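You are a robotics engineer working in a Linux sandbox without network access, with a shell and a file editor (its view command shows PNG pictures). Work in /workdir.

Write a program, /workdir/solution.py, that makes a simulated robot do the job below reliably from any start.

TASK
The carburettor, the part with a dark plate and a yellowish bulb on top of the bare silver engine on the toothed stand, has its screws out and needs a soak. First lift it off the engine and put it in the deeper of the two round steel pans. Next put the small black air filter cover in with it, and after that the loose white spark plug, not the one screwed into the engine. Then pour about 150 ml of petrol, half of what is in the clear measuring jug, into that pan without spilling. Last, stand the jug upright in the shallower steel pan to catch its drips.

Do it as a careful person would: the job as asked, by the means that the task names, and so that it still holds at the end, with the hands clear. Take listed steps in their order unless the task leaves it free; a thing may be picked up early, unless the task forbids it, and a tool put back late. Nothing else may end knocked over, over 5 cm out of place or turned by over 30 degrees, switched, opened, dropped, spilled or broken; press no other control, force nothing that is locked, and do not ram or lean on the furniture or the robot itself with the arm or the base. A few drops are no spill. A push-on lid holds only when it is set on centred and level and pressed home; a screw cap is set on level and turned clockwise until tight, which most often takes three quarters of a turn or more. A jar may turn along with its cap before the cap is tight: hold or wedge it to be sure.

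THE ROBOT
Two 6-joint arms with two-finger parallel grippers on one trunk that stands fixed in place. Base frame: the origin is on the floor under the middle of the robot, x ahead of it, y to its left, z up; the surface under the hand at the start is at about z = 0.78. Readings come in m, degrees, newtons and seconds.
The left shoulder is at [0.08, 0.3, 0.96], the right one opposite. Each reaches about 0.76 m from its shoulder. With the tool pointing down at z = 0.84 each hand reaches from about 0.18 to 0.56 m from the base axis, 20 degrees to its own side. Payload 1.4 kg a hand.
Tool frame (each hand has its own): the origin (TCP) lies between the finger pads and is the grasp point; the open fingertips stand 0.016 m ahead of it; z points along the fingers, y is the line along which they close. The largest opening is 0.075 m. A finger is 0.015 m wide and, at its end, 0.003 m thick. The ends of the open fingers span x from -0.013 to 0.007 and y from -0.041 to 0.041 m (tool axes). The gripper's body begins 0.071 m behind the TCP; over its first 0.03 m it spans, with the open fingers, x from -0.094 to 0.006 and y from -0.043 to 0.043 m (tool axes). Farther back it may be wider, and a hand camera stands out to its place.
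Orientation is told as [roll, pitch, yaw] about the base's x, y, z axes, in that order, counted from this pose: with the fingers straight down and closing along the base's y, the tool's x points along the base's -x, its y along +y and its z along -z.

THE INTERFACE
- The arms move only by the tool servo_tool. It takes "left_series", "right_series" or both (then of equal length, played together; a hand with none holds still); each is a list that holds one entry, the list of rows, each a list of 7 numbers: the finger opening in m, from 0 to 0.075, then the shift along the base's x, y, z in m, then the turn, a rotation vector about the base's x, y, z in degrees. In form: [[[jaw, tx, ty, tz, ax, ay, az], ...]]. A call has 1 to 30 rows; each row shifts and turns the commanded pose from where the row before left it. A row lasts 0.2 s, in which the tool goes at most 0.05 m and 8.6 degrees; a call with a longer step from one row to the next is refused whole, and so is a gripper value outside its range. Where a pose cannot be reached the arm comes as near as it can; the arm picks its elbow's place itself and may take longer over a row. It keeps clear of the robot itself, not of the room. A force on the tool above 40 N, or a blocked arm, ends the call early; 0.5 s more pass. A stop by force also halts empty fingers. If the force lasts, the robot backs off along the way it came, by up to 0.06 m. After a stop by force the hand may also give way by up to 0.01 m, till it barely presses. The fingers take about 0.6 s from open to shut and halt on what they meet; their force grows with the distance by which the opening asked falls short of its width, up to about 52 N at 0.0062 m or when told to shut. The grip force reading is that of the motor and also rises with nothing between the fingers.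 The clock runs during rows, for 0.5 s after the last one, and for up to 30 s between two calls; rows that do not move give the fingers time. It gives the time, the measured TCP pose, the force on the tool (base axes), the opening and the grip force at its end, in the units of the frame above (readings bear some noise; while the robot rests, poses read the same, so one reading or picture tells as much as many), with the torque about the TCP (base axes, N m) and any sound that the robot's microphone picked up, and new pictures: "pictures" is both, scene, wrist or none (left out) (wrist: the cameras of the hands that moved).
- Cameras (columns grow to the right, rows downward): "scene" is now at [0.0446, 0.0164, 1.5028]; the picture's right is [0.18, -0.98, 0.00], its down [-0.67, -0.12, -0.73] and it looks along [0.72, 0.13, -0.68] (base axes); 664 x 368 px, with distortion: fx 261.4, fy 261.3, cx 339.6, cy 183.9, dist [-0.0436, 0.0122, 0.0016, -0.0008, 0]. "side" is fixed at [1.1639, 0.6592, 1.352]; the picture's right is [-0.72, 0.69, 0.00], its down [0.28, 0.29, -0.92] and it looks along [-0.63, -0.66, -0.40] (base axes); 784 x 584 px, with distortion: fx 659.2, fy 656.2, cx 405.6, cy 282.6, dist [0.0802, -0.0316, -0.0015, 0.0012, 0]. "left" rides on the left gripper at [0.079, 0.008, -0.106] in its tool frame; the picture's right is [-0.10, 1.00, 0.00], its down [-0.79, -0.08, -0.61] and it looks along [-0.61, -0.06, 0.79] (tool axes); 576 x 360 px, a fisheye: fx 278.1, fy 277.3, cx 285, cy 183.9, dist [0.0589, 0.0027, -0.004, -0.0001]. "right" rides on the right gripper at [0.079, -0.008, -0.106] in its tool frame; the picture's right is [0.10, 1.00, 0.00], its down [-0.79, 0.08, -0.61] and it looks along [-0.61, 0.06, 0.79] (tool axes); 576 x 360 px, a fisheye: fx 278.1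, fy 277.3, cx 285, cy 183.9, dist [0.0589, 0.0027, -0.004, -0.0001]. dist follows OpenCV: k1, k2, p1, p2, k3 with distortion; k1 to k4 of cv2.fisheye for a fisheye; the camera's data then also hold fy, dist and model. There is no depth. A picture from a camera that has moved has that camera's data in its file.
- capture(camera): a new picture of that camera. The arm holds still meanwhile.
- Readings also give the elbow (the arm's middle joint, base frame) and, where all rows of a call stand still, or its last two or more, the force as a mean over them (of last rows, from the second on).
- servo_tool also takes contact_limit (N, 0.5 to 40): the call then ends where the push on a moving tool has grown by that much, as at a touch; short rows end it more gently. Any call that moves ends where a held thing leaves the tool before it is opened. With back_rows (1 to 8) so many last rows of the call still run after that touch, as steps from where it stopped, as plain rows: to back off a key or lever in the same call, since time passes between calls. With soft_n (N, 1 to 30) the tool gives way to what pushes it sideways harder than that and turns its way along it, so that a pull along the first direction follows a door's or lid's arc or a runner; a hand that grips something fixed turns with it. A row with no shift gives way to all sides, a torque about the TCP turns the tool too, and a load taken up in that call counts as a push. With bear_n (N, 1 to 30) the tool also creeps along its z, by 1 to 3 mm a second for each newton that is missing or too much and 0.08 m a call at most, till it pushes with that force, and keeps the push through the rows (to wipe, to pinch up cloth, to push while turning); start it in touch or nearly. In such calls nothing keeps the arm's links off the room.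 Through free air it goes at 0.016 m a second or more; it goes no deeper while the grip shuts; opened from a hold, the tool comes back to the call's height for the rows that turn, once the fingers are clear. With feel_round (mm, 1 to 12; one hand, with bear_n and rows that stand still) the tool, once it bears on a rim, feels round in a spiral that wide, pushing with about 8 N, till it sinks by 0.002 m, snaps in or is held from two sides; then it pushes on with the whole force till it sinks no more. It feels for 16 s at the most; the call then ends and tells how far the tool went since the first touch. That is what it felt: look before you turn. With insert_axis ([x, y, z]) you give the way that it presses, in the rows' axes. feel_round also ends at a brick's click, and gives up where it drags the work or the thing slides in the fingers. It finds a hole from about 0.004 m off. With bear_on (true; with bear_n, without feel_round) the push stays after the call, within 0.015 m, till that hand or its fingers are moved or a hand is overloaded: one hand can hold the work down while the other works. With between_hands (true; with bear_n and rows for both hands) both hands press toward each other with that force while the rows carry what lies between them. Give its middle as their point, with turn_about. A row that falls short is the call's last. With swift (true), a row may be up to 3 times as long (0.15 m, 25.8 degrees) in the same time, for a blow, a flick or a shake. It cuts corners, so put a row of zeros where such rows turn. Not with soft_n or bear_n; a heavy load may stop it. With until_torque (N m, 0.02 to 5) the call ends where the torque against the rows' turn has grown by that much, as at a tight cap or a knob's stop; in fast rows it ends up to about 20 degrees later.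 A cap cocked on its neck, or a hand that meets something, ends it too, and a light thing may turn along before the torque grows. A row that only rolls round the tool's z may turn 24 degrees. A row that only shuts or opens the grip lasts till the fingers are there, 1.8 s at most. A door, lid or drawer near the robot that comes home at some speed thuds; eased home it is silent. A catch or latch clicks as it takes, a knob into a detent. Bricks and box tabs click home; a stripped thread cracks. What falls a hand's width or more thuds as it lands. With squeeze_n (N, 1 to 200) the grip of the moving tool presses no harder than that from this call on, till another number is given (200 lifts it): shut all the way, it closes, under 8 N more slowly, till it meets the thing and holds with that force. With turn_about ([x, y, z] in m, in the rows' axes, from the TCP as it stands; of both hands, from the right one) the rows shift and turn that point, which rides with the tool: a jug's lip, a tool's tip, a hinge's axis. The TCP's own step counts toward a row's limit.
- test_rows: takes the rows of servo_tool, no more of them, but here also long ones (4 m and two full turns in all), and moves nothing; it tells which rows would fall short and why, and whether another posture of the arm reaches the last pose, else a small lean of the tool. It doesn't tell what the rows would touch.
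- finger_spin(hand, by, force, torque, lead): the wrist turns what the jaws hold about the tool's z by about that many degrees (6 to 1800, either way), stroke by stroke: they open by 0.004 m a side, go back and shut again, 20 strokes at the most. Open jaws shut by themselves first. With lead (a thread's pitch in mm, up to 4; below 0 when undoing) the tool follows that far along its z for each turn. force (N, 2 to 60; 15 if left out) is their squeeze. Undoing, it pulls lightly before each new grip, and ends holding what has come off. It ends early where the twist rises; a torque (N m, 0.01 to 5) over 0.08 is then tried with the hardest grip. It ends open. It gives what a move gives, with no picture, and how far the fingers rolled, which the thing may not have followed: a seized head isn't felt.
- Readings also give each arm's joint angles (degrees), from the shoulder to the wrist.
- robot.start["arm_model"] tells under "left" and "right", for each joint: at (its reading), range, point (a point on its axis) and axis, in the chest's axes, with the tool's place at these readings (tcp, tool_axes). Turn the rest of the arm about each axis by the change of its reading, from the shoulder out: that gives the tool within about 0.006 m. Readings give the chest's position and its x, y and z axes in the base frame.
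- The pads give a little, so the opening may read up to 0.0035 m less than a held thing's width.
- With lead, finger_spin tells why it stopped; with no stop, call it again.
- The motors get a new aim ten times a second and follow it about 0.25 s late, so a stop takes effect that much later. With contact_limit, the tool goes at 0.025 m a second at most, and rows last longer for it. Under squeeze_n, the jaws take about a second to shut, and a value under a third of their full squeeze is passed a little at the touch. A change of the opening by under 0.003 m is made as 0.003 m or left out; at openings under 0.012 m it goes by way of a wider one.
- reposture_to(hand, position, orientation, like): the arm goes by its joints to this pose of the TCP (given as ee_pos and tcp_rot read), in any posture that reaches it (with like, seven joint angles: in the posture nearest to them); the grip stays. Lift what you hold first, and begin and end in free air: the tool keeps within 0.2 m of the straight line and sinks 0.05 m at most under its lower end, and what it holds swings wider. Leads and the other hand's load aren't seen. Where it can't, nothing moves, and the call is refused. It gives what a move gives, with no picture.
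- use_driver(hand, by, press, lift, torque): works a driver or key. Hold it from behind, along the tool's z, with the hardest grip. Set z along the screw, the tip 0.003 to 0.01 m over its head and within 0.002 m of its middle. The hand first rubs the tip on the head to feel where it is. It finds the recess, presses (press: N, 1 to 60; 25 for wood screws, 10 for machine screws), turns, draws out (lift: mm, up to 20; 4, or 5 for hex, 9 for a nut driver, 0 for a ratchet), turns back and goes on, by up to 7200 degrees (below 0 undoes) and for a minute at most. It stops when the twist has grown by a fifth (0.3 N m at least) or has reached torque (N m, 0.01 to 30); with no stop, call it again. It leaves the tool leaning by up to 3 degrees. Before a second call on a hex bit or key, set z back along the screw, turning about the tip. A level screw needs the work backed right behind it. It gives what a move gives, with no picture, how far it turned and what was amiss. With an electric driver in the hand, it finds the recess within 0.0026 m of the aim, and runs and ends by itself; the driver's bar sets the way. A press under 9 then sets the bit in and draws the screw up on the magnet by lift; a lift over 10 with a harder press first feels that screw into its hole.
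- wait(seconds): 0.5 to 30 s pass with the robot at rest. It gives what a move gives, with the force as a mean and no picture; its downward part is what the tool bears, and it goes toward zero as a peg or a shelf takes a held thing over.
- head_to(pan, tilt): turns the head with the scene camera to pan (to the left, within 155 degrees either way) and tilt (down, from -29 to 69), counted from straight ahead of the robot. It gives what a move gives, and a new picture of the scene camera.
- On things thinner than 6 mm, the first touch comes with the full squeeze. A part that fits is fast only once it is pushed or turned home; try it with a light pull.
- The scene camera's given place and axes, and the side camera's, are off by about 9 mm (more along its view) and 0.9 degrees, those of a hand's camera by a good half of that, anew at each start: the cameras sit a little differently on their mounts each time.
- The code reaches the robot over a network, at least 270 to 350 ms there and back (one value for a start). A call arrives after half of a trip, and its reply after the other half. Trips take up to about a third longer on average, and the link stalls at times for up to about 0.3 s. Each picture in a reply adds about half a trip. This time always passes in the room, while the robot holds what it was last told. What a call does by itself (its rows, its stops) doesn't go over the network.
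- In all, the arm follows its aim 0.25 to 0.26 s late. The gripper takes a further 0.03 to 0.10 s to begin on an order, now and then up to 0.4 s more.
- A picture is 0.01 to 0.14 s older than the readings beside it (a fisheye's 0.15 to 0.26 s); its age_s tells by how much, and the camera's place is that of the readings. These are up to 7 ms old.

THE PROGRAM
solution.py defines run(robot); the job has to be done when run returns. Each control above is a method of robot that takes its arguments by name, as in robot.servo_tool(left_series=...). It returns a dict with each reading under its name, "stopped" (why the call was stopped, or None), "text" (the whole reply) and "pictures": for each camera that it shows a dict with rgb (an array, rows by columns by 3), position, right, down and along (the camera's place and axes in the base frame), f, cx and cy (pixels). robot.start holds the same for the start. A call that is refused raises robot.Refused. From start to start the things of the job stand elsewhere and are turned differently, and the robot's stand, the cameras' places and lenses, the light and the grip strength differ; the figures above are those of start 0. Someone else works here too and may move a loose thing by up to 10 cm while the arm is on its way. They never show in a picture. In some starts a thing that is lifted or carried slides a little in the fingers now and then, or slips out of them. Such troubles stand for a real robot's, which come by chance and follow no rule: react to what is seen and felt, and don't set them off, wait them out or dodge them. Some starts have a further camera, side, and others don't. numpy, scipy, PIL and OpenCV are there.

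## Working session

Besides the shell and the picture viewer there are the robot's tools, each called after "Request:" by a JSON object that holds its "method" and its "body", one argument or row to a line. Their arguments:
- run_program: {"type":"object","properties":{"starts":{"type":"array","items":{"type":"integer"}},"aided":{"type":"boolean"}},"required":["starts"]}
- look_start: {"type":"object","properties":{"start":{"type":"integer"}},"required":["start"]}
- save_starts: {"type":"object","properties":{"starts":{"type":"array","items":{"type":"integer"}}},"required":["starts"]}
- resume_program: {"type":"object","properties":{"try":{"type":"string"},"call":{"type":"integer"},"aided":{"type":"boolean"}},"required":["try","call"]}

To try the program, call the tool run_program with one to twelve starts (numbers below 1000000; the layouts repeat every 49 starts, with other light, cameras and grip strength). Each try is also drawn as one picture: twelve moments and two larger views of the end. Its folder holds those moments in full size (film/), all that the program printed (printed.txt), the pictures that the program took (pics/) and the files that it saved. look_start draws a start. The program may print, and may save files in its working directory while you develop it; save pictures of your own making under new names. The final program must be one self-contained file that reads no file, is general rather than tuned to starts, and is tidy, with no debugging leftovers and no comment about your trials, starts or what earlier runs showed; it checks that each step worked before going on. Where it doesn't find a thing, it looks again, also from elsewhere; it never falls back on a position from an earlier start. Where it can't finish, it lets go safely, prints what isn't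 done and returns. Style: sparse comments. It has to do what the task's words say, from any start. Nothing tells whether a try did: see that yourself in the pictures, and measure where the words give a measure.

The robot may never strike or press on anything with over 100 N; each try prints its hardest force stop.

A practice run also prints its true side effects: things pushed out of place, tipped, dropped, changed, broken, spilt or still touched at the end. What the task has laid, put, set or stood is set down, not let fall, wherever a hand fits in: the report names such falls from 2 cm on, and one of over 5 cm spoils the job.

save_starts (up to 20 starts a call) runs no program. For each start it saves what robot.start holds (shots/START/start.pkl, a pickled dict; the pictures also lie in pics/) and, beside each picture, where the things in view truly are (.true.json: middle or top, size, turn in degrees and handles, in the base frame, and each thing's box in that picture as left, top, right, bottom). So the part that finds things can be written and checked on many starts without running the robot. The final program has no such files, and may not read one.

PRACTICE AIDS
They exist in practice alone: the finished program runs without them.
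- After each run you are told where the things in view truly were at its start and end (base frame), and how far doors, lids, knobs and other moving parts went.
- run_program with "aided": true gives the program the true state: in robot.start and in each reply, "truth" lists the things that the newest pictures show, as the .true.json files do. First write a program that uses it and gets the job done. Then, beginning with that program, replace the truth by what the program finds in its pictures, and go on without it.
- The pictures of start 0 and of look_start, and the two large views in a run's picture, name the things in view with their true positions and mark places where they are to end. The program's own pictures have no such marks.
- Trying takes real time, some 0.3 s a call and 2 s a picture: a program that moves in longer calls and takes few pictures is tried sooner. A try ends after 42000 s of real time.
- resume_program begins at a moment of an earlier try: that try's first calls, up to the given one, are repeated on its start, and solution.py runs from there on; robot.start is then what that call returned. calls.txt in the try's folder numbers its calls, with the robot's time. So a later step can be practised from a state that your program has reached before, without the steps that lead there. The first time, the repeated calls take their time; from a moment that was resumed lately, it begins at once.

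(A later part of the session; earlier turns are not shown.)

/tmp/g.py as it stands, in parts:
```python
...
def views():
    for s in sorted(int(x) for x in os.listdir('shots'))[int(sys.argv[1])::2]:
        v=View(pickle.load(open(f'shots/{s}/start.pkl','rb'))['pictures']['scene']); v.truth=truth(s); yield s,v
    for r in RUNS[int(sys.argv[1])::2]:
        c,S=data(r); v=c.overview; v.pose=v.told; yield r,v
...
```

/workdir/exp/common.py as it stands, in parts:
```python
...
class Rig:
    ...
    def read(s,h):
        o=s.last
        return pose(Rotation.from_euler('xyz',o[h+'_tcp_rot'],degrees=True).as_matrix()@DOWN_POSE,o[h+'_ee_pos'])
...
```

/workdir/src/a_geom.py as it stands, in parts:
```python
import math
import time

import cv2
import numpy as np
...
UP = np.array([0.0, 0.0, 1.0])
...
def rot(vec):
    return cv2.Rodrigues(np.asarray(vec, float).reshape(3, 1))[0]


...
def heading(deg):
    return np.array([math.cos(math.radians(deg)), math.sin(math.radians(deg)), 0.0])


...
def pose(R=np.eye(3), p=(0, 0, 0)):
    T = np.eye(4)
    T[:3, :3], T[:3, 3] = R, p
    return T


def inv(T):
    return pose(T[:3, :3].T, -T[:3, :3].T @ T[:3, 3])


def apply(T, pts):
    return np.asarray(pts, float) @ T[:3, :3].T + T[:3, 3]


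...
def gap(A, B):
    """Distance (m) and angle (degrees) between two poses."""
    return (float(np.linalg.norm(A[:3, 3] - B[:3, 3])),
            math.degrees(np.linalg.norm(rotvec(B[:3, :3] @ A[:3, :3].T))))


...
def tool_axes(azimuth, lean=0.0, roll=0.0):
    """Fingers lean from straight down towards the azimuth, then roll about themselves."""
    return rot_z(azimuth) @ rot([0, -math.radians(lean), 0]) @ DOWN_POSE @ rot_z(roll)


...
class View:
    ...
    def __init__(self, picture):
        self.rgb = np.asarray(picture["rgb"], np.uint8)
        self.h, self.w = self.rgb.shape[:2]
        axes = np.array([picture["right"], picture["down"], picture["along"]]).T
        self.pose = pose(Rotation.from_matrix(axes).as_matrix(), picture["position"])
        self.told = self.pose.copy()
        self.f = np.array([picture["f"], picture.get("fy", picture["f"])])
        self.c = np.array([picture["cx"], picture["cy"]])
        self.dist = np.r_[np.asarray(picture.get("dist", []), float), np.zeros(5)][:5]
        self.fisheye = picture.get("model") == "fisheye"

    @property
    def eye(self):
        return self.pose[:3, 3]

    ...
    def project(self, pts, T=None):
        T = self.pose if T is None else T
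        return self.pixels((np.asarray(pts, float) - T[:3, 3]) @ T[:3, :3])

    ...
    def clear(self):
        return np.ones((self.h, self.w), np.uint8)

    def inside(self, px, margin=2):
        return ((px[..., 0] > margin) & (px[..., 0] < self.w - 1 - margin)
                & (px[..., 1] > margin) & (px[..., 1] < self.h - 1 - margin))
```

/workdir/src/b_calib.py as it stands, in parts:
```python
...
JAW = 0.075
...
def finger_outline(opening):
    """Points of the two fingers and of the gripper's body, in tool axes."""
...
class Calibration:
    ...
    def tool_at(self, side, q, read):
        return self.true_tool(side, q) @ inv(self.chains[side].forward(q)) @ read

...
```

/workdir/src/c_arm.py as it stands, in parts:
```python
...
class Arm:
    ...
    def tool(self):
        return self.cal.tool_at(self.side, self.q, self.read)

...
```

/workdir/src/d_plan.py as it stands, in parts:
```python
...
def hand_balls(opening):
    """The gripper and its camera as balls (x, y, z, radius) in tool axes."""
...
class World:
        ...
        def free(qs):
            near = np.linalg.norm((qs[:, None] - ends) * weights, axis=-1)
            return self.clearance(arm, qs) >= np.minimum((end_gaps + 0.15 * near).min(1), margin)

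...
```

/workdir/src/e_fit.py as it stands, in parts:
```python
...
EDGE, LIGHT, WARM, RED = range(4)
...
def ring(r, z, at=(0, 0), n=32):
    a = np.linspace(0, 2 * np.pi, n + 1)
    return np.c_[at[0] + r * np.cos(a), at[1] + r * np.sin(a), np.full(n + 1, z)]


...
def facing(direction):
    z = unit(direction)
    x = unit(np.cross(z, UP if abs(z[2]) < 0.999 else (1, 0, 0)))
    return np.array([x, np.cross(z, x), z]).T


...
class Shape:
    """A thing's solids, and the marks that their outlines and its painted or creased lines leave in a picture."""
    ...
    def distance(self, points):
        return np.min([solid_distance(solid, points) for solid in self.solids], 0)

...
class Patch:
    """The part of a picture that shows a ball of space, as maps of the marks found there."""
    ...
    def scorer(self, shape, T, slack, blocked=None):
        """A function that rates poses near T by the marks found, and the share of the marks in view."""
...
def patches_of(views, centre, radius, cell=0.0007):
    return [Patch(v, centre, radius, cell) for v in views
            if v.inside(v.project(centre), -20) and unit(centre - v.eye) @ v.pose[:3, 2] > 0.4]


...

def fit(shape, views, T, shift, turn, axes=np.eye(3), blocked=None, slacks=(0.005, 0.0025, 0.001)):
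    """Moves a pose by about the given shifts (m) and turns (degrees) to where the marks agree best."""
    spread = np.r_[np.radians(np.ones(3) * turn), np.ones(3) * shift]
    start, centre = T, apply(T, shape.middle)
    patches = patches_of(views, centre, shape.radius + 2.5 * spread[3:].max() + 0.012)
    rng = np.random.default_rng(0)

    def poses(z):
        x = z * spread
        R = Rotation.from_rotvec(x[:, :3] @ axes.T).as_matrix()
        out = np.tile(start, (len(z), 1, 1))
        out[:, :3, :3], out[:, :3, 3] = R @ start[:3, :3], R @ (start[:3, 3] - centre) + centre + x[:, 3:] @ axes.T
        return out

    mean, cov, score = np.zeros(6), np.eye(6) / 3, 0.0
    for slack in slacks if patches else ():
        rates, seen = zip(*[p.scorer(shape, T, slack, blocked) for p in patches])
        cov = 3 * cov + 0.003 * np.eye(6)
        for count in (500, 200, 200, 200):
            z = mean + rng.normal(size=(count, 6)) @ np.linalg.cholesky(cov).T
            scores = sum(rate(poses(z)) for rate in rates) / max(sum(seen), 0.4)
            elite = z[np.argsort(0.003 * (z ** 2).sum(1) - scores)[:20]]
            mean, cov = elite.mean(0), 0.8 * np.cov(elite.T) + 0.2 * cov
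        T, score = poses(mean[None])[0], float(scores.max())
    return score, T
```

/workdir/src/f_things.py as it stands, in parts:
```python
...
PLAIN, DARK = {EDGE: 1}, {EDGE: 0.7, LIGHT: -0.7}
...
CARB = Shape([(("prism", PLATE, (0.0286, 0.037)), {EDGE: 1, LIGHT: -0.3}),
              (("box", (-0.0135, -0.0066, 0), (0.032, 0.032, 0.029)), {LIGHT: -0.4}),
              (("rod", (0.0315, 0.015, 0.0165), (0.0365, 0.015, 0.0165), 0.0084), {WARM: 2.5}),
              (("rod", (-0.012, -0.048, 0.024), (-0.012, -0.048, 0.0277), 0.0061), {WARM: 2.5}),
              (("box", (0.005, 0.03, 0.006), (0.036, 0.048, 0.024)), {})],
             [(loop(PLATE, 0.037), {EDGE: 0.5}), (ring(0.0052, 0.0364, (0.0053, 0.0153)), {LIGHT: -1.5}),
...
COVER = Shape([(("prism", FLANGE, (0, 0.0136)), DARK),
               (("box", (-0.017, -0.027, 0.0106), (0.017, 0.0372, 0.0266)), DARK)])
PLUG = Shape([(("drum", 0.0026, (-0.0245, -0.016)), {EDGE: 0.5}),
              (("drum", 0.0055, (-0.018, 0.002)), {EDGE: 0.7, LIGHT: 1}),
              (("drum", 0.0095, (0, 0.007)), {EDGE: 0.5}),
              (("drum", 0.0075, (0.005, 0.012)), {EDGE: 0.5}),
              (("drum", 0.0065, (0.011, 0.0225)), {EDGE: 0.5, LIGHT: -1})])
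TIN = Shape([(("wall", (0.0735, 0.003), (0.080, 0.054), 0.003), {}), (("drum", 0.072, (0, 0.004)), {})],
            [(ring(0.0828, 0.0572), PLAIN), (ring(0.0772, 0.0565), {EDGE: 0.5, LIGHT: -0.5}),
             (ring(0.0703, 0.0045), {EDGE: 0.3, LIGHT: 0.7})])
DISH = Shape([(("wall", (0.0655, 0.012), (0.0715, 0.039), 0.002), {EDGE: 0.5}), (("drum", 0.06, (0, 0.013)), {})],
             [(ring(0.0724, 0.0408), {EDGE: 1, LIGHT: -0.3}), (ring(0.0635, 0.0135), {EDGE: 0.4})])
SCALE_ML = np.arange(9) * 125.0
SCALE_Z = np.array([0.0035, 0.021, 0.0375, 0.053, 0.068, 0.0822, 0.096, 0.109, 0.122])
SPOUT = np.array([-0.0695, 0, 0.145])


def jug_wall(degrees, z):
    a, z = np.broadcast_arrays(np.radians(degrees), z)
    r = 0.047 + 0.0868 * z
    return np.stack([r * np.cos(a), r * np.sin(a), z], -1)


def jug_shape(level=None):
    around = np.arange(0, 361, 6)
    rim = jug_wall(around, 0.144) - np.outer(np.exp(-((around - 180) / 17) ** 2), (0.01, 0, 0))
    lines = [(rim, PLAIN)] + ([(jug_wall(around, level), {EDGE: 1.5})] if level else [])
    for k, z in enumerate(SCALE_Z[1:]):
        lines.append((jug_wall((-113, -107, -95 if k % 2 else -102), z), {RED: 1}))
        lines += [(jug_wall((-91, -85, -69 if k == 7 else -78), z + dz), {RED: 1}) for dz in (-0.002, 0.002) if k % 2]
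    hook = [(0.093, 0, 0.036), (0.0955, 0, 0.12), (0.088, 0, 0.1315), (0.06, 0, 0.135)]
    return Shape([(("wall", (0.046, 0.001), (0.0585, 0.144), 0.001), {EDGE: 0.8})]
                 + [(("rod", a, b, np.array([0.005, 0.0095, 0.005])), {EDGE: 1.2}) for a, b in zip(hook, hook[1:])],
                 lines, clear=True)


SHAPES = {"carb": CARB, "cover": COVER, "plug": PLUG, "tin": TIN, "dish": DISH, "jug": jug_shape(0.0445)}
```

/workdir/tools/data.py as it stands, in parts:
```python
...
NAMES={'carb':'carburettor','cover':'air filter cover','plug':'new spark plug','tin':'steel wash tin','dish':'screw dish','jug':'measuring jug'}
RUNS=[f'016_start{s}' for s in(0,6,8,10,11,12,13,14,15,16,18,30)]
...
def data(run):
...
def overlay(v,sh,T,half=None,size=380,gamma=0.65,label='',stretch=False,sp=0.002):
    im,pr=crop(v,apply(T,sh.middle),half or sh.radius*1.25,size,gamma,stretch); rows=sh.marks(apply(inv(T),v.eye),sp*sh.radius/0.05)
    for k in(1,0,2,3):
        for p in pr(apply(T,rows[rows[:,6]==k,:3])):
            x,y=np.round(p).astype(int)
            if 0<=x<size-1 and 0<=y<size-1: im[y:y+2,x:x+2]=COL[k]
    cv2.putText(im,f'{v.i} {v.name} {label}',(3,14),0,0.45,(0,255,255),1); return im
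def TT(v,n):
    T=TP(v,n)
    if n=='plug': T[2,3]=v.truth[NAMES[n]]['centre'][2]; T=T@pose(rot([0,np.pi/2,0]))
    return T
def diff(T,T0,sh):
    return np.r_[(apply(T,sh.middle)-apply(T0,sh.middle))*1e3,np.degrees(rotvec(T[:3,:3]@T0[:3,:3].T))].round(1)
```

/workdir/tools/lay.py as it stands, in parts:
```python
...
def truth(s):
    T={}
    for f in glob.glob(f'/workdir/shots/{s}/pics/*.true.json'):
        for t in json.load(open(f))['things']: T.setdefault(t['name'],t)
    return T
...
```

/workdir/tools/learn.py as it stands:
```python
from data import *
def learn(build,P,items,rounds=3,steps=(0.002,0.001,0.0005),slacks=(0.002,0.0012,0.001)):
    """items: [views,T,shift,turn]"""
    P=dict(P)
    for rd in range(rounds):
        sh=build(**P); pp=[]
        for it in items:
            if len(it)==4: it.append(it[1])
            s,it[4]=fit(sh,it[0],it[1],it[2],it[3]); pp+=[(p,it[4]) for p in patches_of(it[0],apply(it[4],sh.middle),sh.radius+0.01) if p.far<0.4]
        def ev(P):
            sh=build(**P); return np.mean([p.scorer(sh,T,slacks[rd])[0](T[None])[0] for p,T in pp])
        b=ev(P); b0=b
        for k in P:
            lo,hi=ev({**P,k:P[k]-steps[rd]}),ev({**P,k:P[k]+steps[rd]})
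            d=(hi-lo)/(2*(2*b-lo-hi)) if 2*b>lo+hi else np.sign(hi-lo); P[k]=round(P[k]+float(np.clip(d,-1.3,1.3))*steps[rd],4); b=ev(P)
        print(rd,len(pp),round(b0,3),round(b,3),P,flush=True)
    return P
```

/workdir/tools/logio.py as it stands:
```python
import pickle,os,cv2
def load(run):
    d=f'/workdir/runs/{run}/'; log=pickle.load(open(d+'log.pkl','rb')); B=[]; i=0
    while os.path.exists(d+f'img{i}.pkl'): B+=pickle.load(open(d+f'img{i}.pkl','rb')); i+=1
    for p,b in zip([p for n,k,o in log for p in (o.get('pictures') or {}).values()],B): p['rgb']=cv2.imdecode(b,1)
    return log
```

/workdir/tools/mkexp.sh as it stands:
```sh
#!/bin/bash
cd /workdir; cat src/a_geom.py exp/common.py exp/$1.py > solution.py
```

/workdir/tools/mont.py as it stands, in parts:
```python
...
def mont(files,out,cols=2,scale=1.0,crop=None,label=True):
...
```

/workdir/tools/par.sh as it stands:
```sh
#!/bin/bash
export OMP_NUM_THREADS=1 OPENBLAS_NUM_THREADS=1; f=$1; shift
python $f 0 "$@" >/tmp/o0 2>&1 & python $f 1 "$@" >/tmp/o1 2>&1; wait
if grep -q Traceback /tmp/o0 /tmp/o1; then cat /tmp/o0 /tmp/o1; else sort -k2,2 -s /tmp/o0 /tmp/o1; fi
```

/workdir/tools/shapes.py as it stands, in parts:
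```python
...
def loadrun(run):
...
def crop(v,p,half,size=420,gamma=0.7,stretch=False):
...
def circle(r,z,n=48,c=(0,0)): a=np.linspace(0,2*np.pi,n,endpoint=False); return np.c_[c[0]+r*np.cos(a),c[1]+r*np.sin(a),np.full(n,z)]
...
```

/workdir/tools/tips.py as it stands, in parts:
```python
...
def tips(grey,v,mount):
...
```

View /workdir/v/a.png

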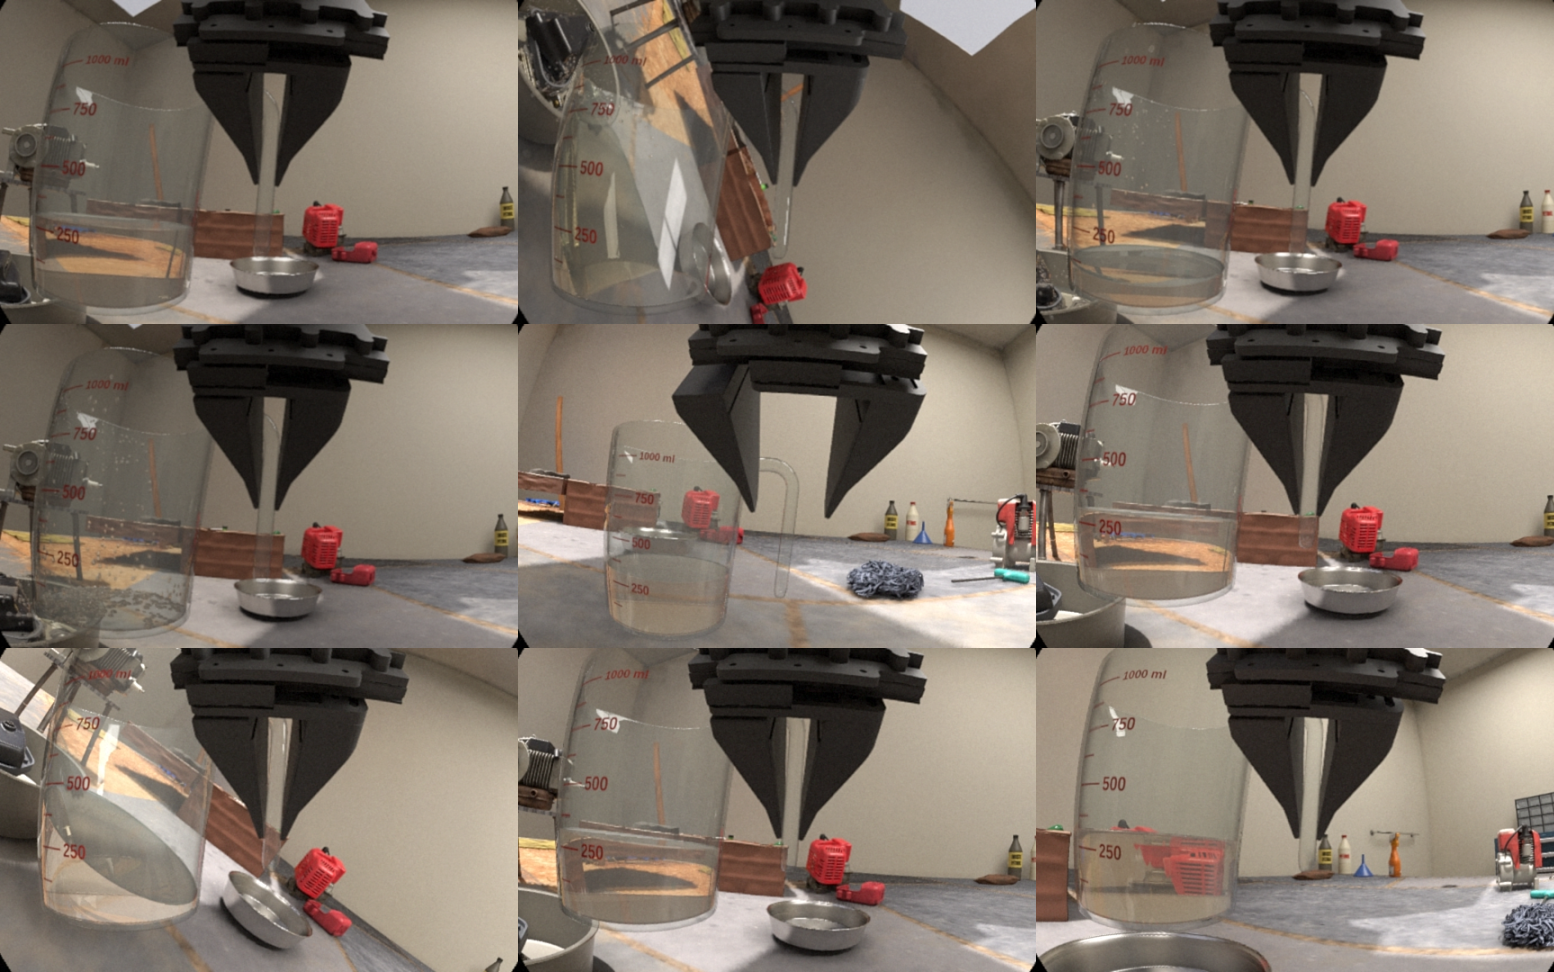

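```bash
cd /workdir; python - <<'E'
import pickle
for r in('011_start2','014_start2','015_start2'):
    log=pickle.load(open(f'/workdir/runs/{r}/log.pkl','rb')); print(r,[(n[:4],o.get('time'),round(o.get('real',0)%10000)) for n,k,o in log]); print(open(f'/workdir/runs/{r}/printed.txt').read()[-100:])
E
cat > /tmp/h.py <<'E'
import sys; sys.path.insert(0,'/workdir/tools')
from learn import *
cv2.setNumThreads(1)
JUG=jug_shape()
def in_tool(v,tool=None):
    u=copy.copy(v); tool=v.tool if tool is None else tool; u.pose=inv(tool)@v.pose; u.tool=np.eye(4); return u
def surface(up,ml):
    r,a,v=np.meshgrid(np.sqrt((np.arange(12)+0.5)/12),np.arange(0,360,10),np.arange(5,1200,10))
    P=jug_wall(a,np.interp(v,np.r_[SCALE_ML,1240],np.r_[SCALE_Z,0.144])); P[...,:2]*=r[...,None]
    h=np.quantile(P@up,np.asarray(ml)/1200)
    A=np.arange(0,361,6); lo,hi=jug_wall(A,0)*(0.97,0.97,1),jug_wall(A,0.144)*(0.975,0.975,1); out=[]
    for k in h:
        s=(k-lo@up)/((hi-lo)@up); out.append((lo+(hi-lo)*s[:,None])[s>0.024])
    return out
ims=[]; import matplotlib; matplotlib.use('Agg')
for r in RUNS[int(sys.argv[1])::2]:
    c,S=data(r); k=[i for i,v in enumerate(S) if v.name=='jug at'][-1]; V=[v for v in S[k+1:] if v.name in('jug held','jug tilted')][:5]
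    t=time.process_time(); H0=inv(pose(rot([0,np.radians(2.5),0]),[0.0955,0.0,0.062])@pose(tool_axes(90,60))); U=[in_tool(v) for v in V]
    s,H=fit(JUG,U,H0,(0.012,0.005,0.012),(5,10,5))
    ML=np.arange(60,420,5); sc=[]
    for v,u in zip(V,U):
        p=Patch(u,apply(H,[0,0,0.05]),0.09); up=(v.tool@H)[2,:3]
        sc.append([p.scorer(Shape([(JUG.solids[0],{})],[(L,{EDGE:1})],clear=True),H,0.0015)[0](H[None])[0] for L in surface(up,ML)])
    sc=np.array(sc); tot=sc.mean(0); b=tot.argmax(); sec=tot[abs(ML-ML[b])>35].max()
    print('r',r[9:].zfill(2),f'{s:.2f}',diff(H,H0,JUG),ML[sc.argmax(1)],sc.max(1).round(2),ML[b],f'{tot[b]:.2f} {sec:.2f}','tilt',[(round(math.degrees(math.acos((v.tool@H)[2,2])),1),v.truth[NAMES['jug']]['tilt'],((apply(v.tool@H,[0.0155,0,0.072])-v.truth[NAMES['jug']]['centre'])*1e3).round().tolist()) for v in V[2:3]],round(time.process_time()-t,1))
    for j in(1,2): ims.append(overlay(V[j],Shape([(x,{EDGE:1}) for x in JUG.solids],JUG.lines+[(surface((V[j].tool@H)[2,:3],[ML[b]])[0],{WARM:1})],clear=True),V[j].tool@H,size=380,half=0.12,gamma=0.9,label=r[9:]))
mont(ims[:12],f'v/{"ab"[int(sys.argv[1])]}.png',4)
E
sed -i 's/; import matplotlib; matplotlib.use(.Agg.)//' /tmp/h.py; tools/par.sh /tmp/h.py
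```

```text
011_start2 [('star', 384.2, 0), ('serv', 385.9, 0), ('capt', None, 0), ('serv', 393.0, 0), ('serv', 394.3, 0), ('serv', 395.3, 0), ('serv', 396.4, 0), ('capt', None, 0), ('capt', None, 0), ('serv', 403.4, 0), ('capt', None, 0), ('capt', None, 0), ('serv', 410.4, 0), ('capt', None, 0), ('capt', None, 0), ('serv', 417.3, 0), ('capt', None, 0), ('capt', None, 0), ('wait', 422.3, 0), ('serv', 429.4, 0), ('serv', 431.7, 0), ('wait', 434.6, 0), ('capt', None, 0), ('capt', None, 0)]
381, -0.09, 0.809] -91 0 0.78
(array([-3.7, -8.3,  0.8]), array([ 1.8, -1. ,  0.2]))
cpu 4 calls 24

014_start2 [('star', 384.2, 0), ('serv', 387.9, 0), ('serv', 394.4, 0), ('serv', 395.9, 0), ('serv', 397.0, 0), ('serv', 401.2, 0), ('wait', 405.1, 0), ('serv', 412.2, 0), ('wait', 415.1, 0), ('serv', 418.1, 0), ('wait', 424.0, 0), ('capt', None, 0)]
cpu 1 calls 12

015_start2 [('star', 424.0, 0), ('serv', 425.1, 0), ('serv', 431.5, 0), ('serv', 432.8, 0), ('serv', 433.8, 0), ('serv', 441.4, 0), ('serv', 448.3, 0), ('serv', 452.4, 0), ('wait', 456.2, 0), ('serv', 463.5, 0), ('serv', 465.5, 0), ('wait', 468.4, 0), ('wait', 474.2, 0), ('capt', None, 0)]
cpu 3 calls 14

r 00 0.44 [-3.7 -1.7  8.2 -2.5  0.1 -1. ] [305 305 305 355 305] [0.43 0.28 0.42 0.32 0.24] 305 0.33 0.10 tilt [(33.5, 34, [2.0, -3.0, 0.0])] 1.9
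r 06 0.48 [-3.9 -4.  13.1  0.8 -0.2  1. ] [305 305 300 320 300] [0.3  0.38 0.57 0.37 0.52] 300 0.40 0.10 tilt [(33.4, 35, [4.0, -7.0, 1.0])] 1.5
r 08 0.39 [-5.3  5.3  8.  -6.8 -0.9 -1.9] [370 310 300 330 330] [0.33 0.32 0.16 0.32 0.39] 290 0.25 0.15 tilt [(31.8, 34, [4.0, 5.0, -3.0])] 1.8
r 10 0.33 [-6.7  5.   7.4 -6.  -1.1 -2.5] [315 280 300 290 195] [0.34 0.54 0.26 0.47 0.46] 290 0.23 0.10 tilt [(30.4, 31, [-2.0, 3.0, -2.0])] 1.3
r 11 0.48 [13.9 -2.8 11.9 -4.1  1.6 -0.9] [170 295 300 300 295] [0.08 0.4  0.47 0.58 0.67] 295 0.41 0.10 tilt [(31.8, 33, [-1.0, -6.0, 1.0])] 1.7
r 12 0.47 [ 0.5 -4.1  1.1 -3.5  0.2  0.1] [300 305 300 305 295] [0.48 0.41 0.42 0.44 0.37] 300 0.40 0.09 tilt [(32.6, 34, [0.0, -8.0, 1.0])] 1.2
r 13 0.32 [-6.8  5.8  6.7 -6.8 -0.5 -1.9] [290 285 335 310 250] [0.48 0.32 0.19 0.27 0.25] 290 0.18 0.08 tilt [(32.5, 34, [4.0, 4.0, -2.0])] 1.8
r 14 0.28 [ 5.2  5.7 13.3 -6.7 -2.2 -2.1] [390 280 315 400 395] [0.56 0.3  0.15 0.38 0.43] 395 0.30 0.15 tilt [(32.9, 34, [0.0, 4.0, -3.0])] 1.3
r 15 0.50 [-3.6 -4.   0.5 -3.8  0.6 -0.3] [380 310 305 325 300] [0.41 0.49 0.49 0.39 0.42] 305 0.38 0.17 tilt [(32.2, 34, [1.0, -6.0, 2.0])] 1.8
r 16 0.55 [-0.9 -4.   1.2 -3.8  0.4 -0. ] [135 310 310 305 315] [0.31 0.4  0.57 0.31 0.44] 305 0.37 0.17 tilt [(32.3, 34, [0.0, -7.0, 1.0])] 1.4
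r 18 0.39 [-5.7  0.7  3.2 -5.4 -0.6 -2. ] [295 290 305 295 200] [0.31 0.48 0.31 0.36 0.5 ] 295 0.25 0.13 tilt [(31.7, 33, [2.0, 1.0, 2.0])] 2.1
r 30 0.31 [-8.3  5.2  5.5 -5.9 -0.2 -3.2] [295 305 300 275 260] [0.54 0.41 0.2  0.27 0.66] 300 0.21 0.13 tilt [(33.8, 34, [2.0, 3.0, -2.0])] 1.4
```

View /workdir/v/a.png

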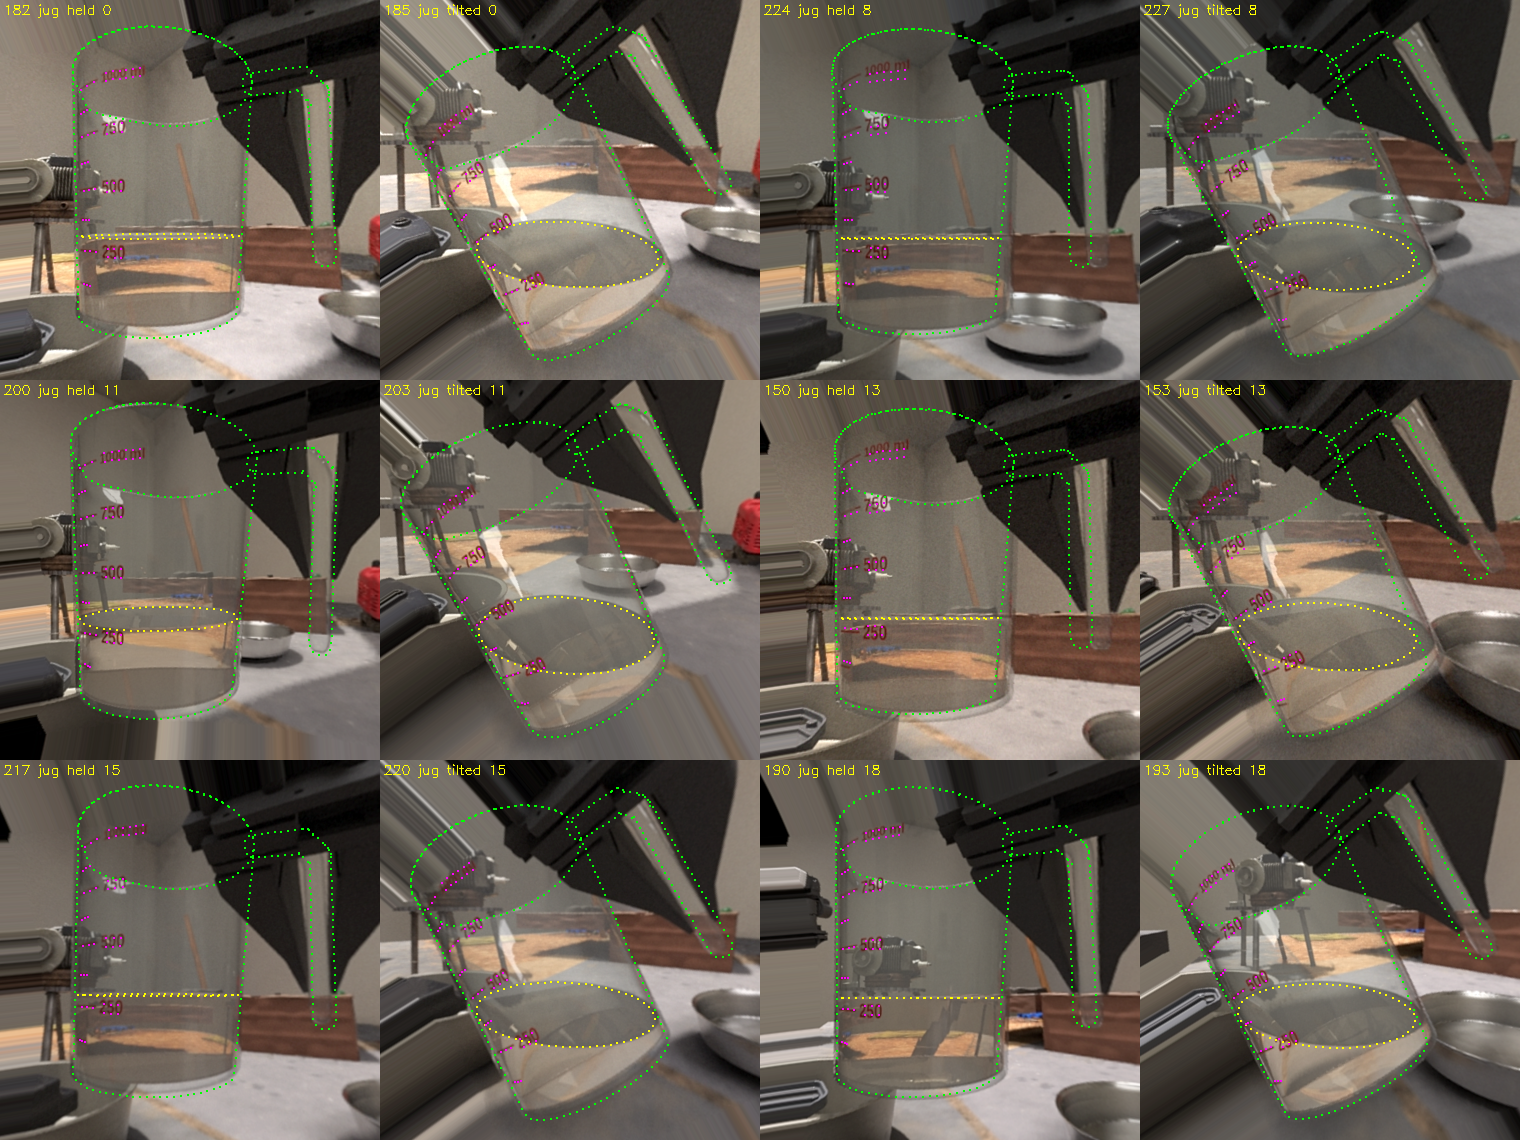

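```bash
cd /workdir
python - <<'E'
s=open('/workdir/src/e_fit.py').read()
s=s.replace("def fit(shape, views, T, shift, turn, axes=np.eye(3), blocked=None,","def fit(shape, views, T, shift, turn, pivot=None, blocked=None,")
s=s.replace('''    rng = np.random.default_rng(0)

    def poses(z):''','''    pivot = centre if pivot is None else pivot
    rng = np.random.default_rng(0)

    def poses(z):''')
s=s.replace("x[:, :3] @ axes.T).as_matrix()","x[:, :3]).as_matrix()").replace("R @ (start[:3, 3] - centre) + centre + x[:, 3:] @ axes.T","R @ (start[:3, 3] - pivot) + pivot + x[:, 3:]")
s=s.replace("max(sum(seen), 0.4)","max(sum(seen), 0.4 * len(seen))")
open('/workdir/src/e_fit.py','w').write(s)
E
cat > /tmp/a.py <<'E'
import sys; sys.path[:0]=['/workdir/tools','/workdir/src']
from learn import *
for r in RUNS:
    c,S=pickle.load(open(f'runs/{r}/views.pkl','rb')); log=pickle.load(open(f'runs/{r}/log.pkl','rb')); o=r[9:]
    for v in S:
        if v.name in('cover at','plug at','carb at'):
            k=v.i-1; tot=np.zeros(3)
            while len(log[k][1]['left_series'][0])<=2: tot+=np.array(log[k][1]['left_series'][0])[:,1:4].sum(0); k-=1
            w=tot-(np.array(log[v.i-1][2]['left_ee_pos'])-log[k][2]['left_ee_pos'])
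            T=c.tool_at('left',v.q,v.read); tips=lambda T: apply(T,[[x,y,0.016] for x in(-0.002,0.007) for y in(-v.opening/2,v.opening/2)])[:,2].min()-(1.031 if 'carb' in v.name else 0.78)
            o+=f" | {v.name[:5]} lean {math.degrees(math.acos(-T[2,2])):2.0f} tip {tips(T)*1e3:4.1f} {tips(v.tool)*1e3:4.1f} wind {np.linalg.norm(w)*1e3:2.0f} z{w[2]*1e3:3.0f}"
    print(o)
for L,y,z in((60,0.01,0.062),(65,0,0.09),(65,0.006,0.078),(65,0.003,0.078),(68,0.006,0.08),(70,0.006,0.08),(70,0.008,0.085)):
    G=pose(tool_axes(90,L),[0.0955,y,z]); print(L,y,z,[(op,round((jug_shape().distance(apply(G,b[:,:3]))-b[:,3]).min()*1e3,1),round(jug_shape().distance(apply(G,np.vstack([p[a]+s*(p[bb]-p[a]) for p in finger_outline(op) for a,bb in[np.triu_indices(len(p),1)] for s in np.linspace(0,1,12)]))).min()*1e3,1)) for op in(0.022,0.03,0.04) for b in[hand_balls(op)]],round((apply(G,hand_balls(0.02)[:,:3])[:,2]-hand_balls(0.02)[:,3]).min(),3))
E
python /tmp/a.py
```

```text
0 | carb  lean 45 tip 18.3 18.3 wind  2 z -2 | cover lean 31 tip  4.2  2.7 wind  9 z -8 | plug  lean 25 tip  3.4  3.4 wind  1 z -0
6 | carb  lean 45 tip 18.7 18.7 wind  3 z -3 | cover lean 30 tip  2.8  1.4 wind  2 z  0 | plug  lean 25 tip  2.6  2.6 wind  3 z  1
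8 | carb  lean 40 tip 19.7 19.7 wind 17 z-15 | carb  lean 45 tip 17.4 17.4 wind  1 z  0 | cover lean 31 tip  4.0  2.1 wind  1 z  0 | plug  lean 25 tip  3.4  3.4 wind  1 z  0
10 | carb  lean 40 tip 17.5 17.5 wind  1 z  1 | cover lean 30 tip  2.6  2.6 wind  8 z -4 | plug  lean 30 tip  1.7  1.7 wind  1 z  1
11 | carb  lean 41 tip 16.9 16.9 wind 17 z -2 | cover lean 30 tip  3.5  3.5 wind  0 z  0 | plug  lean 25 tip  3.2  3.2 wind  0 z  0
12 | carb  lean 41 tip 17.2 17.2 wind 15 z -2 | cover lean 30 tip  2.9  1.4 wind 10 z -2 | plug  lean 25 tip  4.1  4.1 wind 12 z -6
13 | carb  lean 45 tip 17.8 17.8 wind  1 z  1 | cover lean 30 tip  3.3  1.7 wind 12 z -2
14 | carb  lean 45 tip 18.4 18.3 wind  2 z -1 | cover lean 30 tip  3.9  3.9 wind  1 z -0 | plug  lean 30 tip  3.9  3.9 wind  7 z -4
15 | carb  lean 41 tip 18.5 18.5 wind 16 z -9 | cover lean 40 tip  4.8  4.8 wind 15 z-10 | plug  lean 30 tip  5.1  5.1 wind 14 z-11
16 | carb  lean 40 tip 19.4 19.0 wind 19 z-14 | cover lean 30 tip  3.6  3.4 wind  0 z  0 | plug  lean 20 tip  2.9  2.9 wind  0 z  0
18 | carb  lean 40 tip 17.6 17.6 wind  0 z -0 | cover lean 20 tip  3.6  2.0 wind 19 z -2 | plug  lean 20 tip  2.3  2.3 wind  1 z  1
30 | carb  lean 40 tip 17.7 17.6 wind 11 z -4 | cover lean 30 tip  3.0  2.4 wind  1 z  0 | plug  lean 25 tip  3.2  3.2 wind  1 z  0
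60 0.01 0.062 [(0.022, np.float64(-8.9), np.float64(-0.2)), (0.03, np.float64(-8.3), np.float64(-0.5)), (0.04, np.float64(-7.7), np.float64(-1.0))] 0.023
65 0 0.09 [(0.022, np.float64(-2.4), np.float64(2.9)), (0.03, np.float64(-2.1), np.float64(3.2)), (0.04, np.float64(-1.6), np.float64(1.8))] 0.039
65 0.006 0.078 [(0.022, np.float64(3.3), np.float64(3.2)), (0.03, np.float64(2.5), np.float64(3.2)), (0.04, np.float64(-1.9), np.float64(-0.7))] 0.027
65 0.003 0.078 [(0.022, np.float64(5.1), np.float64(4.1)), (0.03, np.float64(3.9), np.float64(4.1)), (0.04, np.float64(-0.3), np.float64(0.9))] 0.027
68 0.006 0.08 [(0.022, np.float64(4.3), np.float64(4.4)), (0.03, np.float64(3.9), np.float64(4.4)), (0.04, np.float64(-0.3), np.float64(1.0))] 0.022
70 0.006 0.08 [(0.022, np.float64(5.1), np.float64(4.6)), (0.03, np.float64(5.0), np.float64(4.6)), (0.04, np.float64(0.8), np.float64(2.0))] 0.017
70 0.008 0.085 [(0.022, np.float64(-0.1), np.float64(2.9)), (0.03, np.float64(0.4), np.float64(3.0)), (0.04, np.float64(-0.7), np.float64(0.6))] 0.022
```

```bash
cd /workdir; python - <<'E'
s=open('src/f_things.py').read()
s=s[:s.index('SHAPES = ')]+'''def resting_poses(shape, centre):
    """The ways in which a shape with this centre of mass can lie, the most upright first."""
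    planes = ConvexHull(shape.hull).equations
    heights = -planes @ np.r_[centre, 1]
    feet = centre + planes[:, :3] * heights[:, None]
    stable = (feet @ planes[:, :3].T + planes[:, 3]).max(1) < 0.0005
    rests = []
    for k in np.argsort(heights):
        up = -planes[k, :3]
        if stable[k] and all(up @ T[2, :3] < 0.94 for T in rests):
            R = np.eye(3) if up[2] > 0.999 else facing(up).T
            rests.append(pose(R, np.r_[-(R @ shape.middle)[:2], -planes[k, 3]]))
    return sorted(rests, key=lambda T: -T[2, 2])


# least: the score from which a match counts; pinches: (cost, point, axis along which the fingers close)
Kind = namedtuple("Kind", "label shape least yaws rests pinches opening", defaults=([np.eye(4)], (), JAW))
X, Y, Z = np.eye(3)
KINDS = {
    "carb": Kind("carburettor", CARB, 0.25, range(0, 360, 12), resting_poses(CARB, (0.003, 0.005, 0.022)),
                 [(0, (-0.008, -0.022, 0.0355), X), (6, (-0.005, 0.013, 0.016), Y), (6, (0.006, 0.012, 0.0185), Z),
                  (12, (-0.01, -0.024, 0.033), Z)]),
    "cover": Kind("air filter cover", COVER, 0.3, range(0, 360, 12), resting_poses(COVER, (0, 0.003, 0.011)),
                  [(0, (0, 0.005, 0.008), X), (6, (0, 0.003, 0.0133), Z)]),
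    "plug": Kind("spark plug", PLUG, 0.3, range(0, 360, 15), [pose(rot(Y * np.pi / 2), UP * 0.009)],
                 [(0, (0, 0, 0.004), heading(a)) for a in (90, 60, 120)], 0.04),
    "tin": Kind("deep pan", TIN, 0.3, [0]),
    "dish": Kind("shallow pan", DISH, 0.3, [0]),
    "jug": Kind("measuring jug", JUG, 0.2, range(0, 360, 6))}
'''
s=s.replace('''def jug_shape(level=None):
    around = np.arange(0, 361, 6)
    rim = jug_wall(around, 0.144) - np.outer(np.exp(-((around - 180) / 17) ** 2), (0.01, 0, 0))
    lines = [(rim, PLAIN)] + ([(jug_wall(around, level), {EDGE: 1.5})] if level else [])
''','''def jug_shape():
    rim = jug_wall(AROUND, 0.144) - np.outer(np.exp(-((AROUND - 180) / 17) ** 2), (0.01, 0, 0))
    lines = [(rim, PLAIN)]
''').replace("SPOUT = np.array([-0.0695, 0, 0.145])\n","SPOUT = np.array([-0.0695, 0, 0.145])\nAROUND = np.arange(0, 361, 6)\n").replace('''                 lines, clear=True)

''','''                 lines, clear=True)


JUG = jug_shape()


def petrol_lines(up, volumes):
    """Where the surface meets the jug's wall at each volume (ml), with up given in the jug's axes."""
    r, a, ml = np.meshgrid(np.sqrt((np.arange(12) + 0.5) / 12), AROUND[1:], np.arange(2.5, 1240, 5))
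    drops = jug_wall(a, np.interp(ml, np.r_[SCALE_ML, 1240], np.r_[SCALE_Z, 0.144]))
    drops[..., :2] *= r[..., None]
    low, high = (jug_wall(AROUND, z) * (0.972, 0.972, 1) for z in (SCALE_Z[0], 0.144))
    for level in np.quantile(drops @ up, np.divide(volumes, 1240)):
        share = (level - low @ up) / ((high - low) @ up)
        yield (low + (high - low) * share[:, None])[share > 0]

''')
open('src/f_things.py','w').write(s)
s=open('src/a_geom.py').read()
s=s.replace("import time\n","import time\nfrom collections import namedtuple\n").replace("import math\n","import copy\nimport math\n")
s=s.replace('''        self.fisheye = picture.get("model") == "fisheye"
''','''        self.fisheye = picture.get("model") == "fisheye"
        self.balls = ()
''').replace('''        return np.ones((self.h, self.w), np.uint8)
''','''        """Mask of the pixels that the arms leave free."""
        mask = np.ones((self.h, self.w), np.uint8)
        for centre, radius in self.balls:
            depth = (centre - self.eye) @ self.pose[:3, 2]
            if depth > 0.1:
                cv2.circle(mask, self.project(centre).astype(int).tolist(), int(self.f[0] * radius / depth) + 2, 0, -1)
        return mask
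''')
open('src/a_geom.py','w').write(s)
s=open('tools/data.py').read()
s=s.replace("RUNS=[","View.balls=()\nSHAPES={n:k.shape for n,k in KINDS.items()}\nRUNS=[")
open('tools/data.py','w').write(s)
E
cat > /tmp/a.py <<'E'
import sys; sys.path[:0]=['/workdir/tools','/workdir/src']
from learn import *
for n in('carb','cover'): print([T[2].round(2).tolist() for T in KINDS[n].rests])
ims=[]
c,S=loadrun('006_start9'); V=[v for v in S if v.name=='air filter cover']; s,T=fit(COVER,V,TT(V[0],'cover'),0.003,3); ims+=[overlay(v,COVER,T,size=300,sp=0.004) for v in V[:5]]
for r in('016_start13','016_start8'):
    c,S=data(r)
    for v in S:
        if 'lost' in v.name: ims.append(crop(v,np.array(v.truth[NAMES[v.name.split()[0]]]['centre']),0.07,300,0.65)[0])
c,S=loadrun('007_start30'); print([(v.i,v.name,v.truth['carburettor']['tilt']) for v in S])
for v in S:
    t=v.truth['carburettor']
    if t['tilt']>20 and v.inside(v.project(np.array(t['centre'])),20): ims.append(crop(v,np.array(t['centre']),0.07,300,0.65)[0])
mont(ims[:20],'v/a.png',5)
E
python /tmp/a.py; ls runs/00[678]*/*.pkl
```

```text
[[0.0, 0.0, 1.0, 0.0], [0.75, 0.0, 0.66, 0.01], [0.84, -0.48, 0.27, 0.03], [-0.88, 0.45, 0.15, 0.03], [0.68, -0.73, 0.01, 0.03], [0.26, 0.97, 0.0, 0.06], [-0.0, -0.0, -1.0, 0.04]]
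[[0.0, 0.0, 1.0, 0.0], [0.98, 0.2, 0.0, 0.03], [-0.98, 0.2, 0.0, 0.03], [-0.0, 1.0, -0.0, 0.04], [-0.0, -0.97, -0.26, 0.04], [0.0, 0.0, -1.0, 0.03]]
[(7, 'survey', 0), (9, 'survey', 0), (11, 'survey', 0), (13, 'survey', 0), (15, 'survey', 0), (17, 'survey', 0), (19, 'survey', 0), (21, 'survey', 0), (25, 'survey', 0), (27, 'survey', 0), (29, 'survey', 0), (31, 'survey', 0), (33, 'survey', 0), (35, 'survey', 0), (37, 'survey', 0), (39, 'survey', 0), (44, 'carb', 0), (50, 'carb', 0), (53, 'carb', 0), (59, 'carb', 0), (62, 'carb', 0), (64, 'carb', 2), (69, 'carb held', 0), (75, 'carb held', 0), (78, 'carb held', 0), (80, 'carb in', 35), (83, 'carb in', 0), (85, 'carb in', 0), (87, 'carb in', 0)]
runs/006_start1/log.pkl
runs/006_start1/notes.pkl
runs/006_start1/shots.pkl
runs/006_start30/log.pkl
runs/006_start30/notes.pkl
runs/006_start30/shots.pkl
runs/006_start9/log.pkl
runs/006_start9/notes.pkl
runs/006_start9/shots.pkl
runs/007_start30/log.pkl
runs/007_start30/notes.pkl
runs/007_start30/shots.pkl
```

View /workdir/v/a.png

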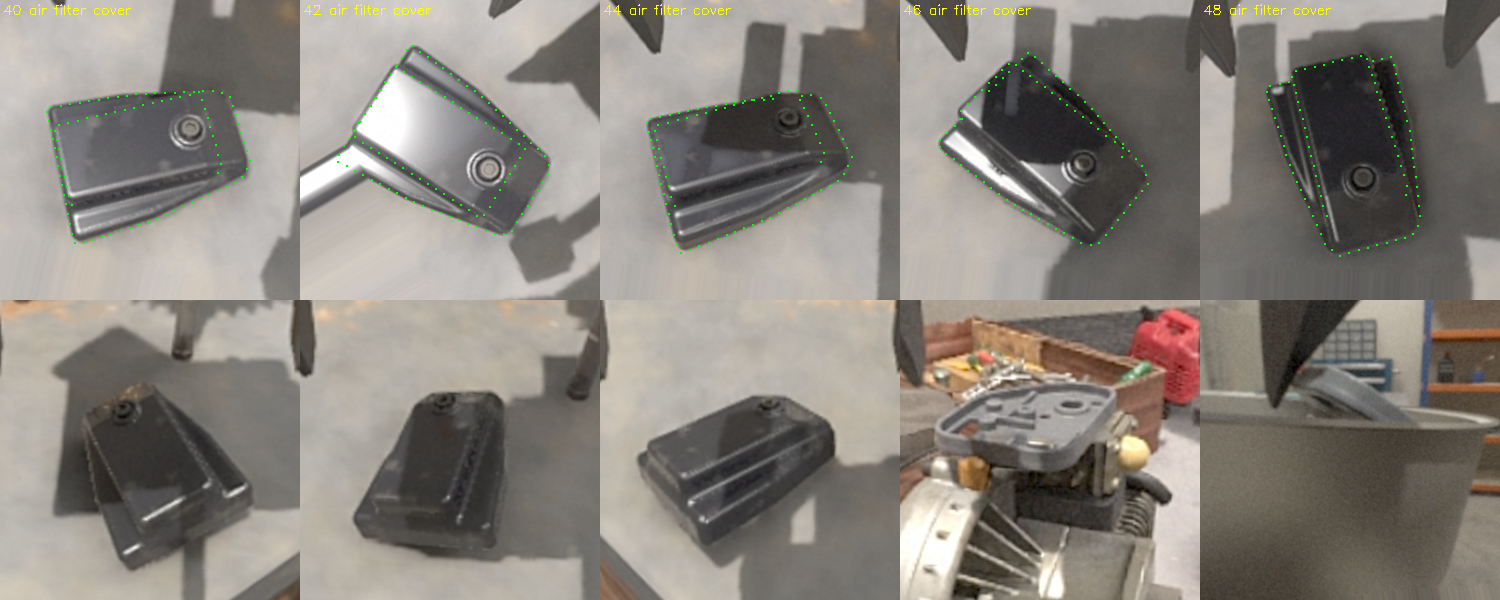

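```bash
cd /workdir; sed -i 's/planes\[:, 3\]).max(1) < 0.0005/planes[:, 3]).max(1) < 0.003/' src/f_things.py; cat > /tmp/a.py <<'E'
import sys; sys.path[:0]=['/workdir/tools','/workdir/src']
from learn import *
for n in('carb','cover'): print([T[2].round(2).tolist() for T in KINDS[n].rests])
pp=[]
for r in('006_start9','006_start1','006_start30'):
    c,S=loadrun(r); V=[v for v in S if v.name=='air filter cover']; V=[v for v in V if gap(TT(v,'cover'),TT(V[-1],'cover'))[0]<0.002]; s,T=fit(COVER,V,TT(V[0],'cover'),0.003,3); pp+=[(p,T) for p in patches_of(V,apply(T,COVER.middle),0.06)]
for r in RUNS[:6]:
    c,S=data(r); V=[v for v in S if v.name=='cover'][-2:]; s,T=fit(COVER,V,TT(V[0],'cover'),0.003,3); pp+=[(p,T) for p in patches_of(V,apply(T,COVER.middle),0.06)]
def ev(r,y,z,m):
    sh=Shape([(s,{}) for s in COVER.solids],[(ring(r,z,(0,y)),m)],True); return np.mean([p.scorer(sh,T,0.0015)[0](T[None])[0] for p,T in pp])
for m in({EDGE:1},{LIGHT:-1}):
    R=[(round(float(ev(r,y,z,m)),3),r,y,z) for r in(0.0035,0.005,0.0065) for y in(-0.022,-0.02,-0.018,-0.016) for z in(0.0255,0.027,0.0285)]; print(sorted(R)[-3:])
E
python /tmp/a.py
```

```text
[[0.0, 0.0, 1.0, 0.0], [-0.0, 0.39, 0.92, 0.0], [0.36, 0.36, 0.86, 0.01], [0.75, 0.0, 0.66, 0.01], [-0.76, 0.05, 0.64, 0.02], [-0.46, 0.68, 0.57, 0.02], [0.84, -0.48, 0.27, 0.03], [-0.88, 0.45, 0.15, 0.03], [0.68, -0.73, 0.01, 0.03], [0.0, -1.0, 0.0, 0.05], [-0.97, -0.26, -0.01, 0.05], [-0.38, 0.9, -0.22, 0.05], [-0.91, 0.34, -0.23, 0.04], [0.48, 0.85, -0.23, 0.06], [0.35, -0.87, -0.35, 0.05], [0.0, -0.89, -0.45, 0.05], [-0.0, -0.0, -1.0, 0.04]]
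[[0.0, 0.0, 1.0, 0.0], [0.98, 0.2, 0.0, 0.03], [-0.98, 0.2, 0.0, 0.03], [-0.0, 1.0, -0.0, 0.04], [-0.0, -0.97, -0.26, 0.04], [-0.9, 0.18, -0.39, 0.03], [0.9, 0.18, -0.39, 0.03], [0.68, -0.0, -0.74, 0.03], [-0.68, 0.0, -0.74, 0.03], [0.0, 0.0, -1.0, 0.03]]Traceback (most recent call last):
  File "/tmp/a.py", line 12, in <module>
    R=[(round(float(ev(r,y,z,m)),3),r,y,z) for r in(0.0035,0.005,0.0065) for y in(-0.022,-0.02,-0.018,-0.016) for z in(0.0255,0.027,0.0285)]; print(sorted(R)[-3:])
                    ~~^^^^^^^^^
  File "/tmp/a.py", line 10, in ev
    sh=Shape([(s,{}) for s in COVER.solids],[(ring(r,z,(0,y)),m)],True); return np.mean([p.scorer(sh,T,0.0015)[0](T[None])[0] for p,T in pp])
                                                                                         ~~~~~~~~^^^^^^^^^^^^^
  File "/workdir/src/e_fit.py", line 178, in scorer
    seen = sample(self.valid, local[:, :2] / local[:, 2:] * self.f + self.half)
  File "/workdir/src/b_calib.py", line 15, in sample
    out = cv2.remap(image, flat[..., 0], flat[..., 1], mode, borderMode=cv2.BORDER_REPLICATE)
cv2.error: OpenCV(4.12.0) /io/opencv/modules/imgproc/src/imgwarp.cpp:1703: error: (-215:Assertion failed) !_map1.empty() in function 'remap'
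```

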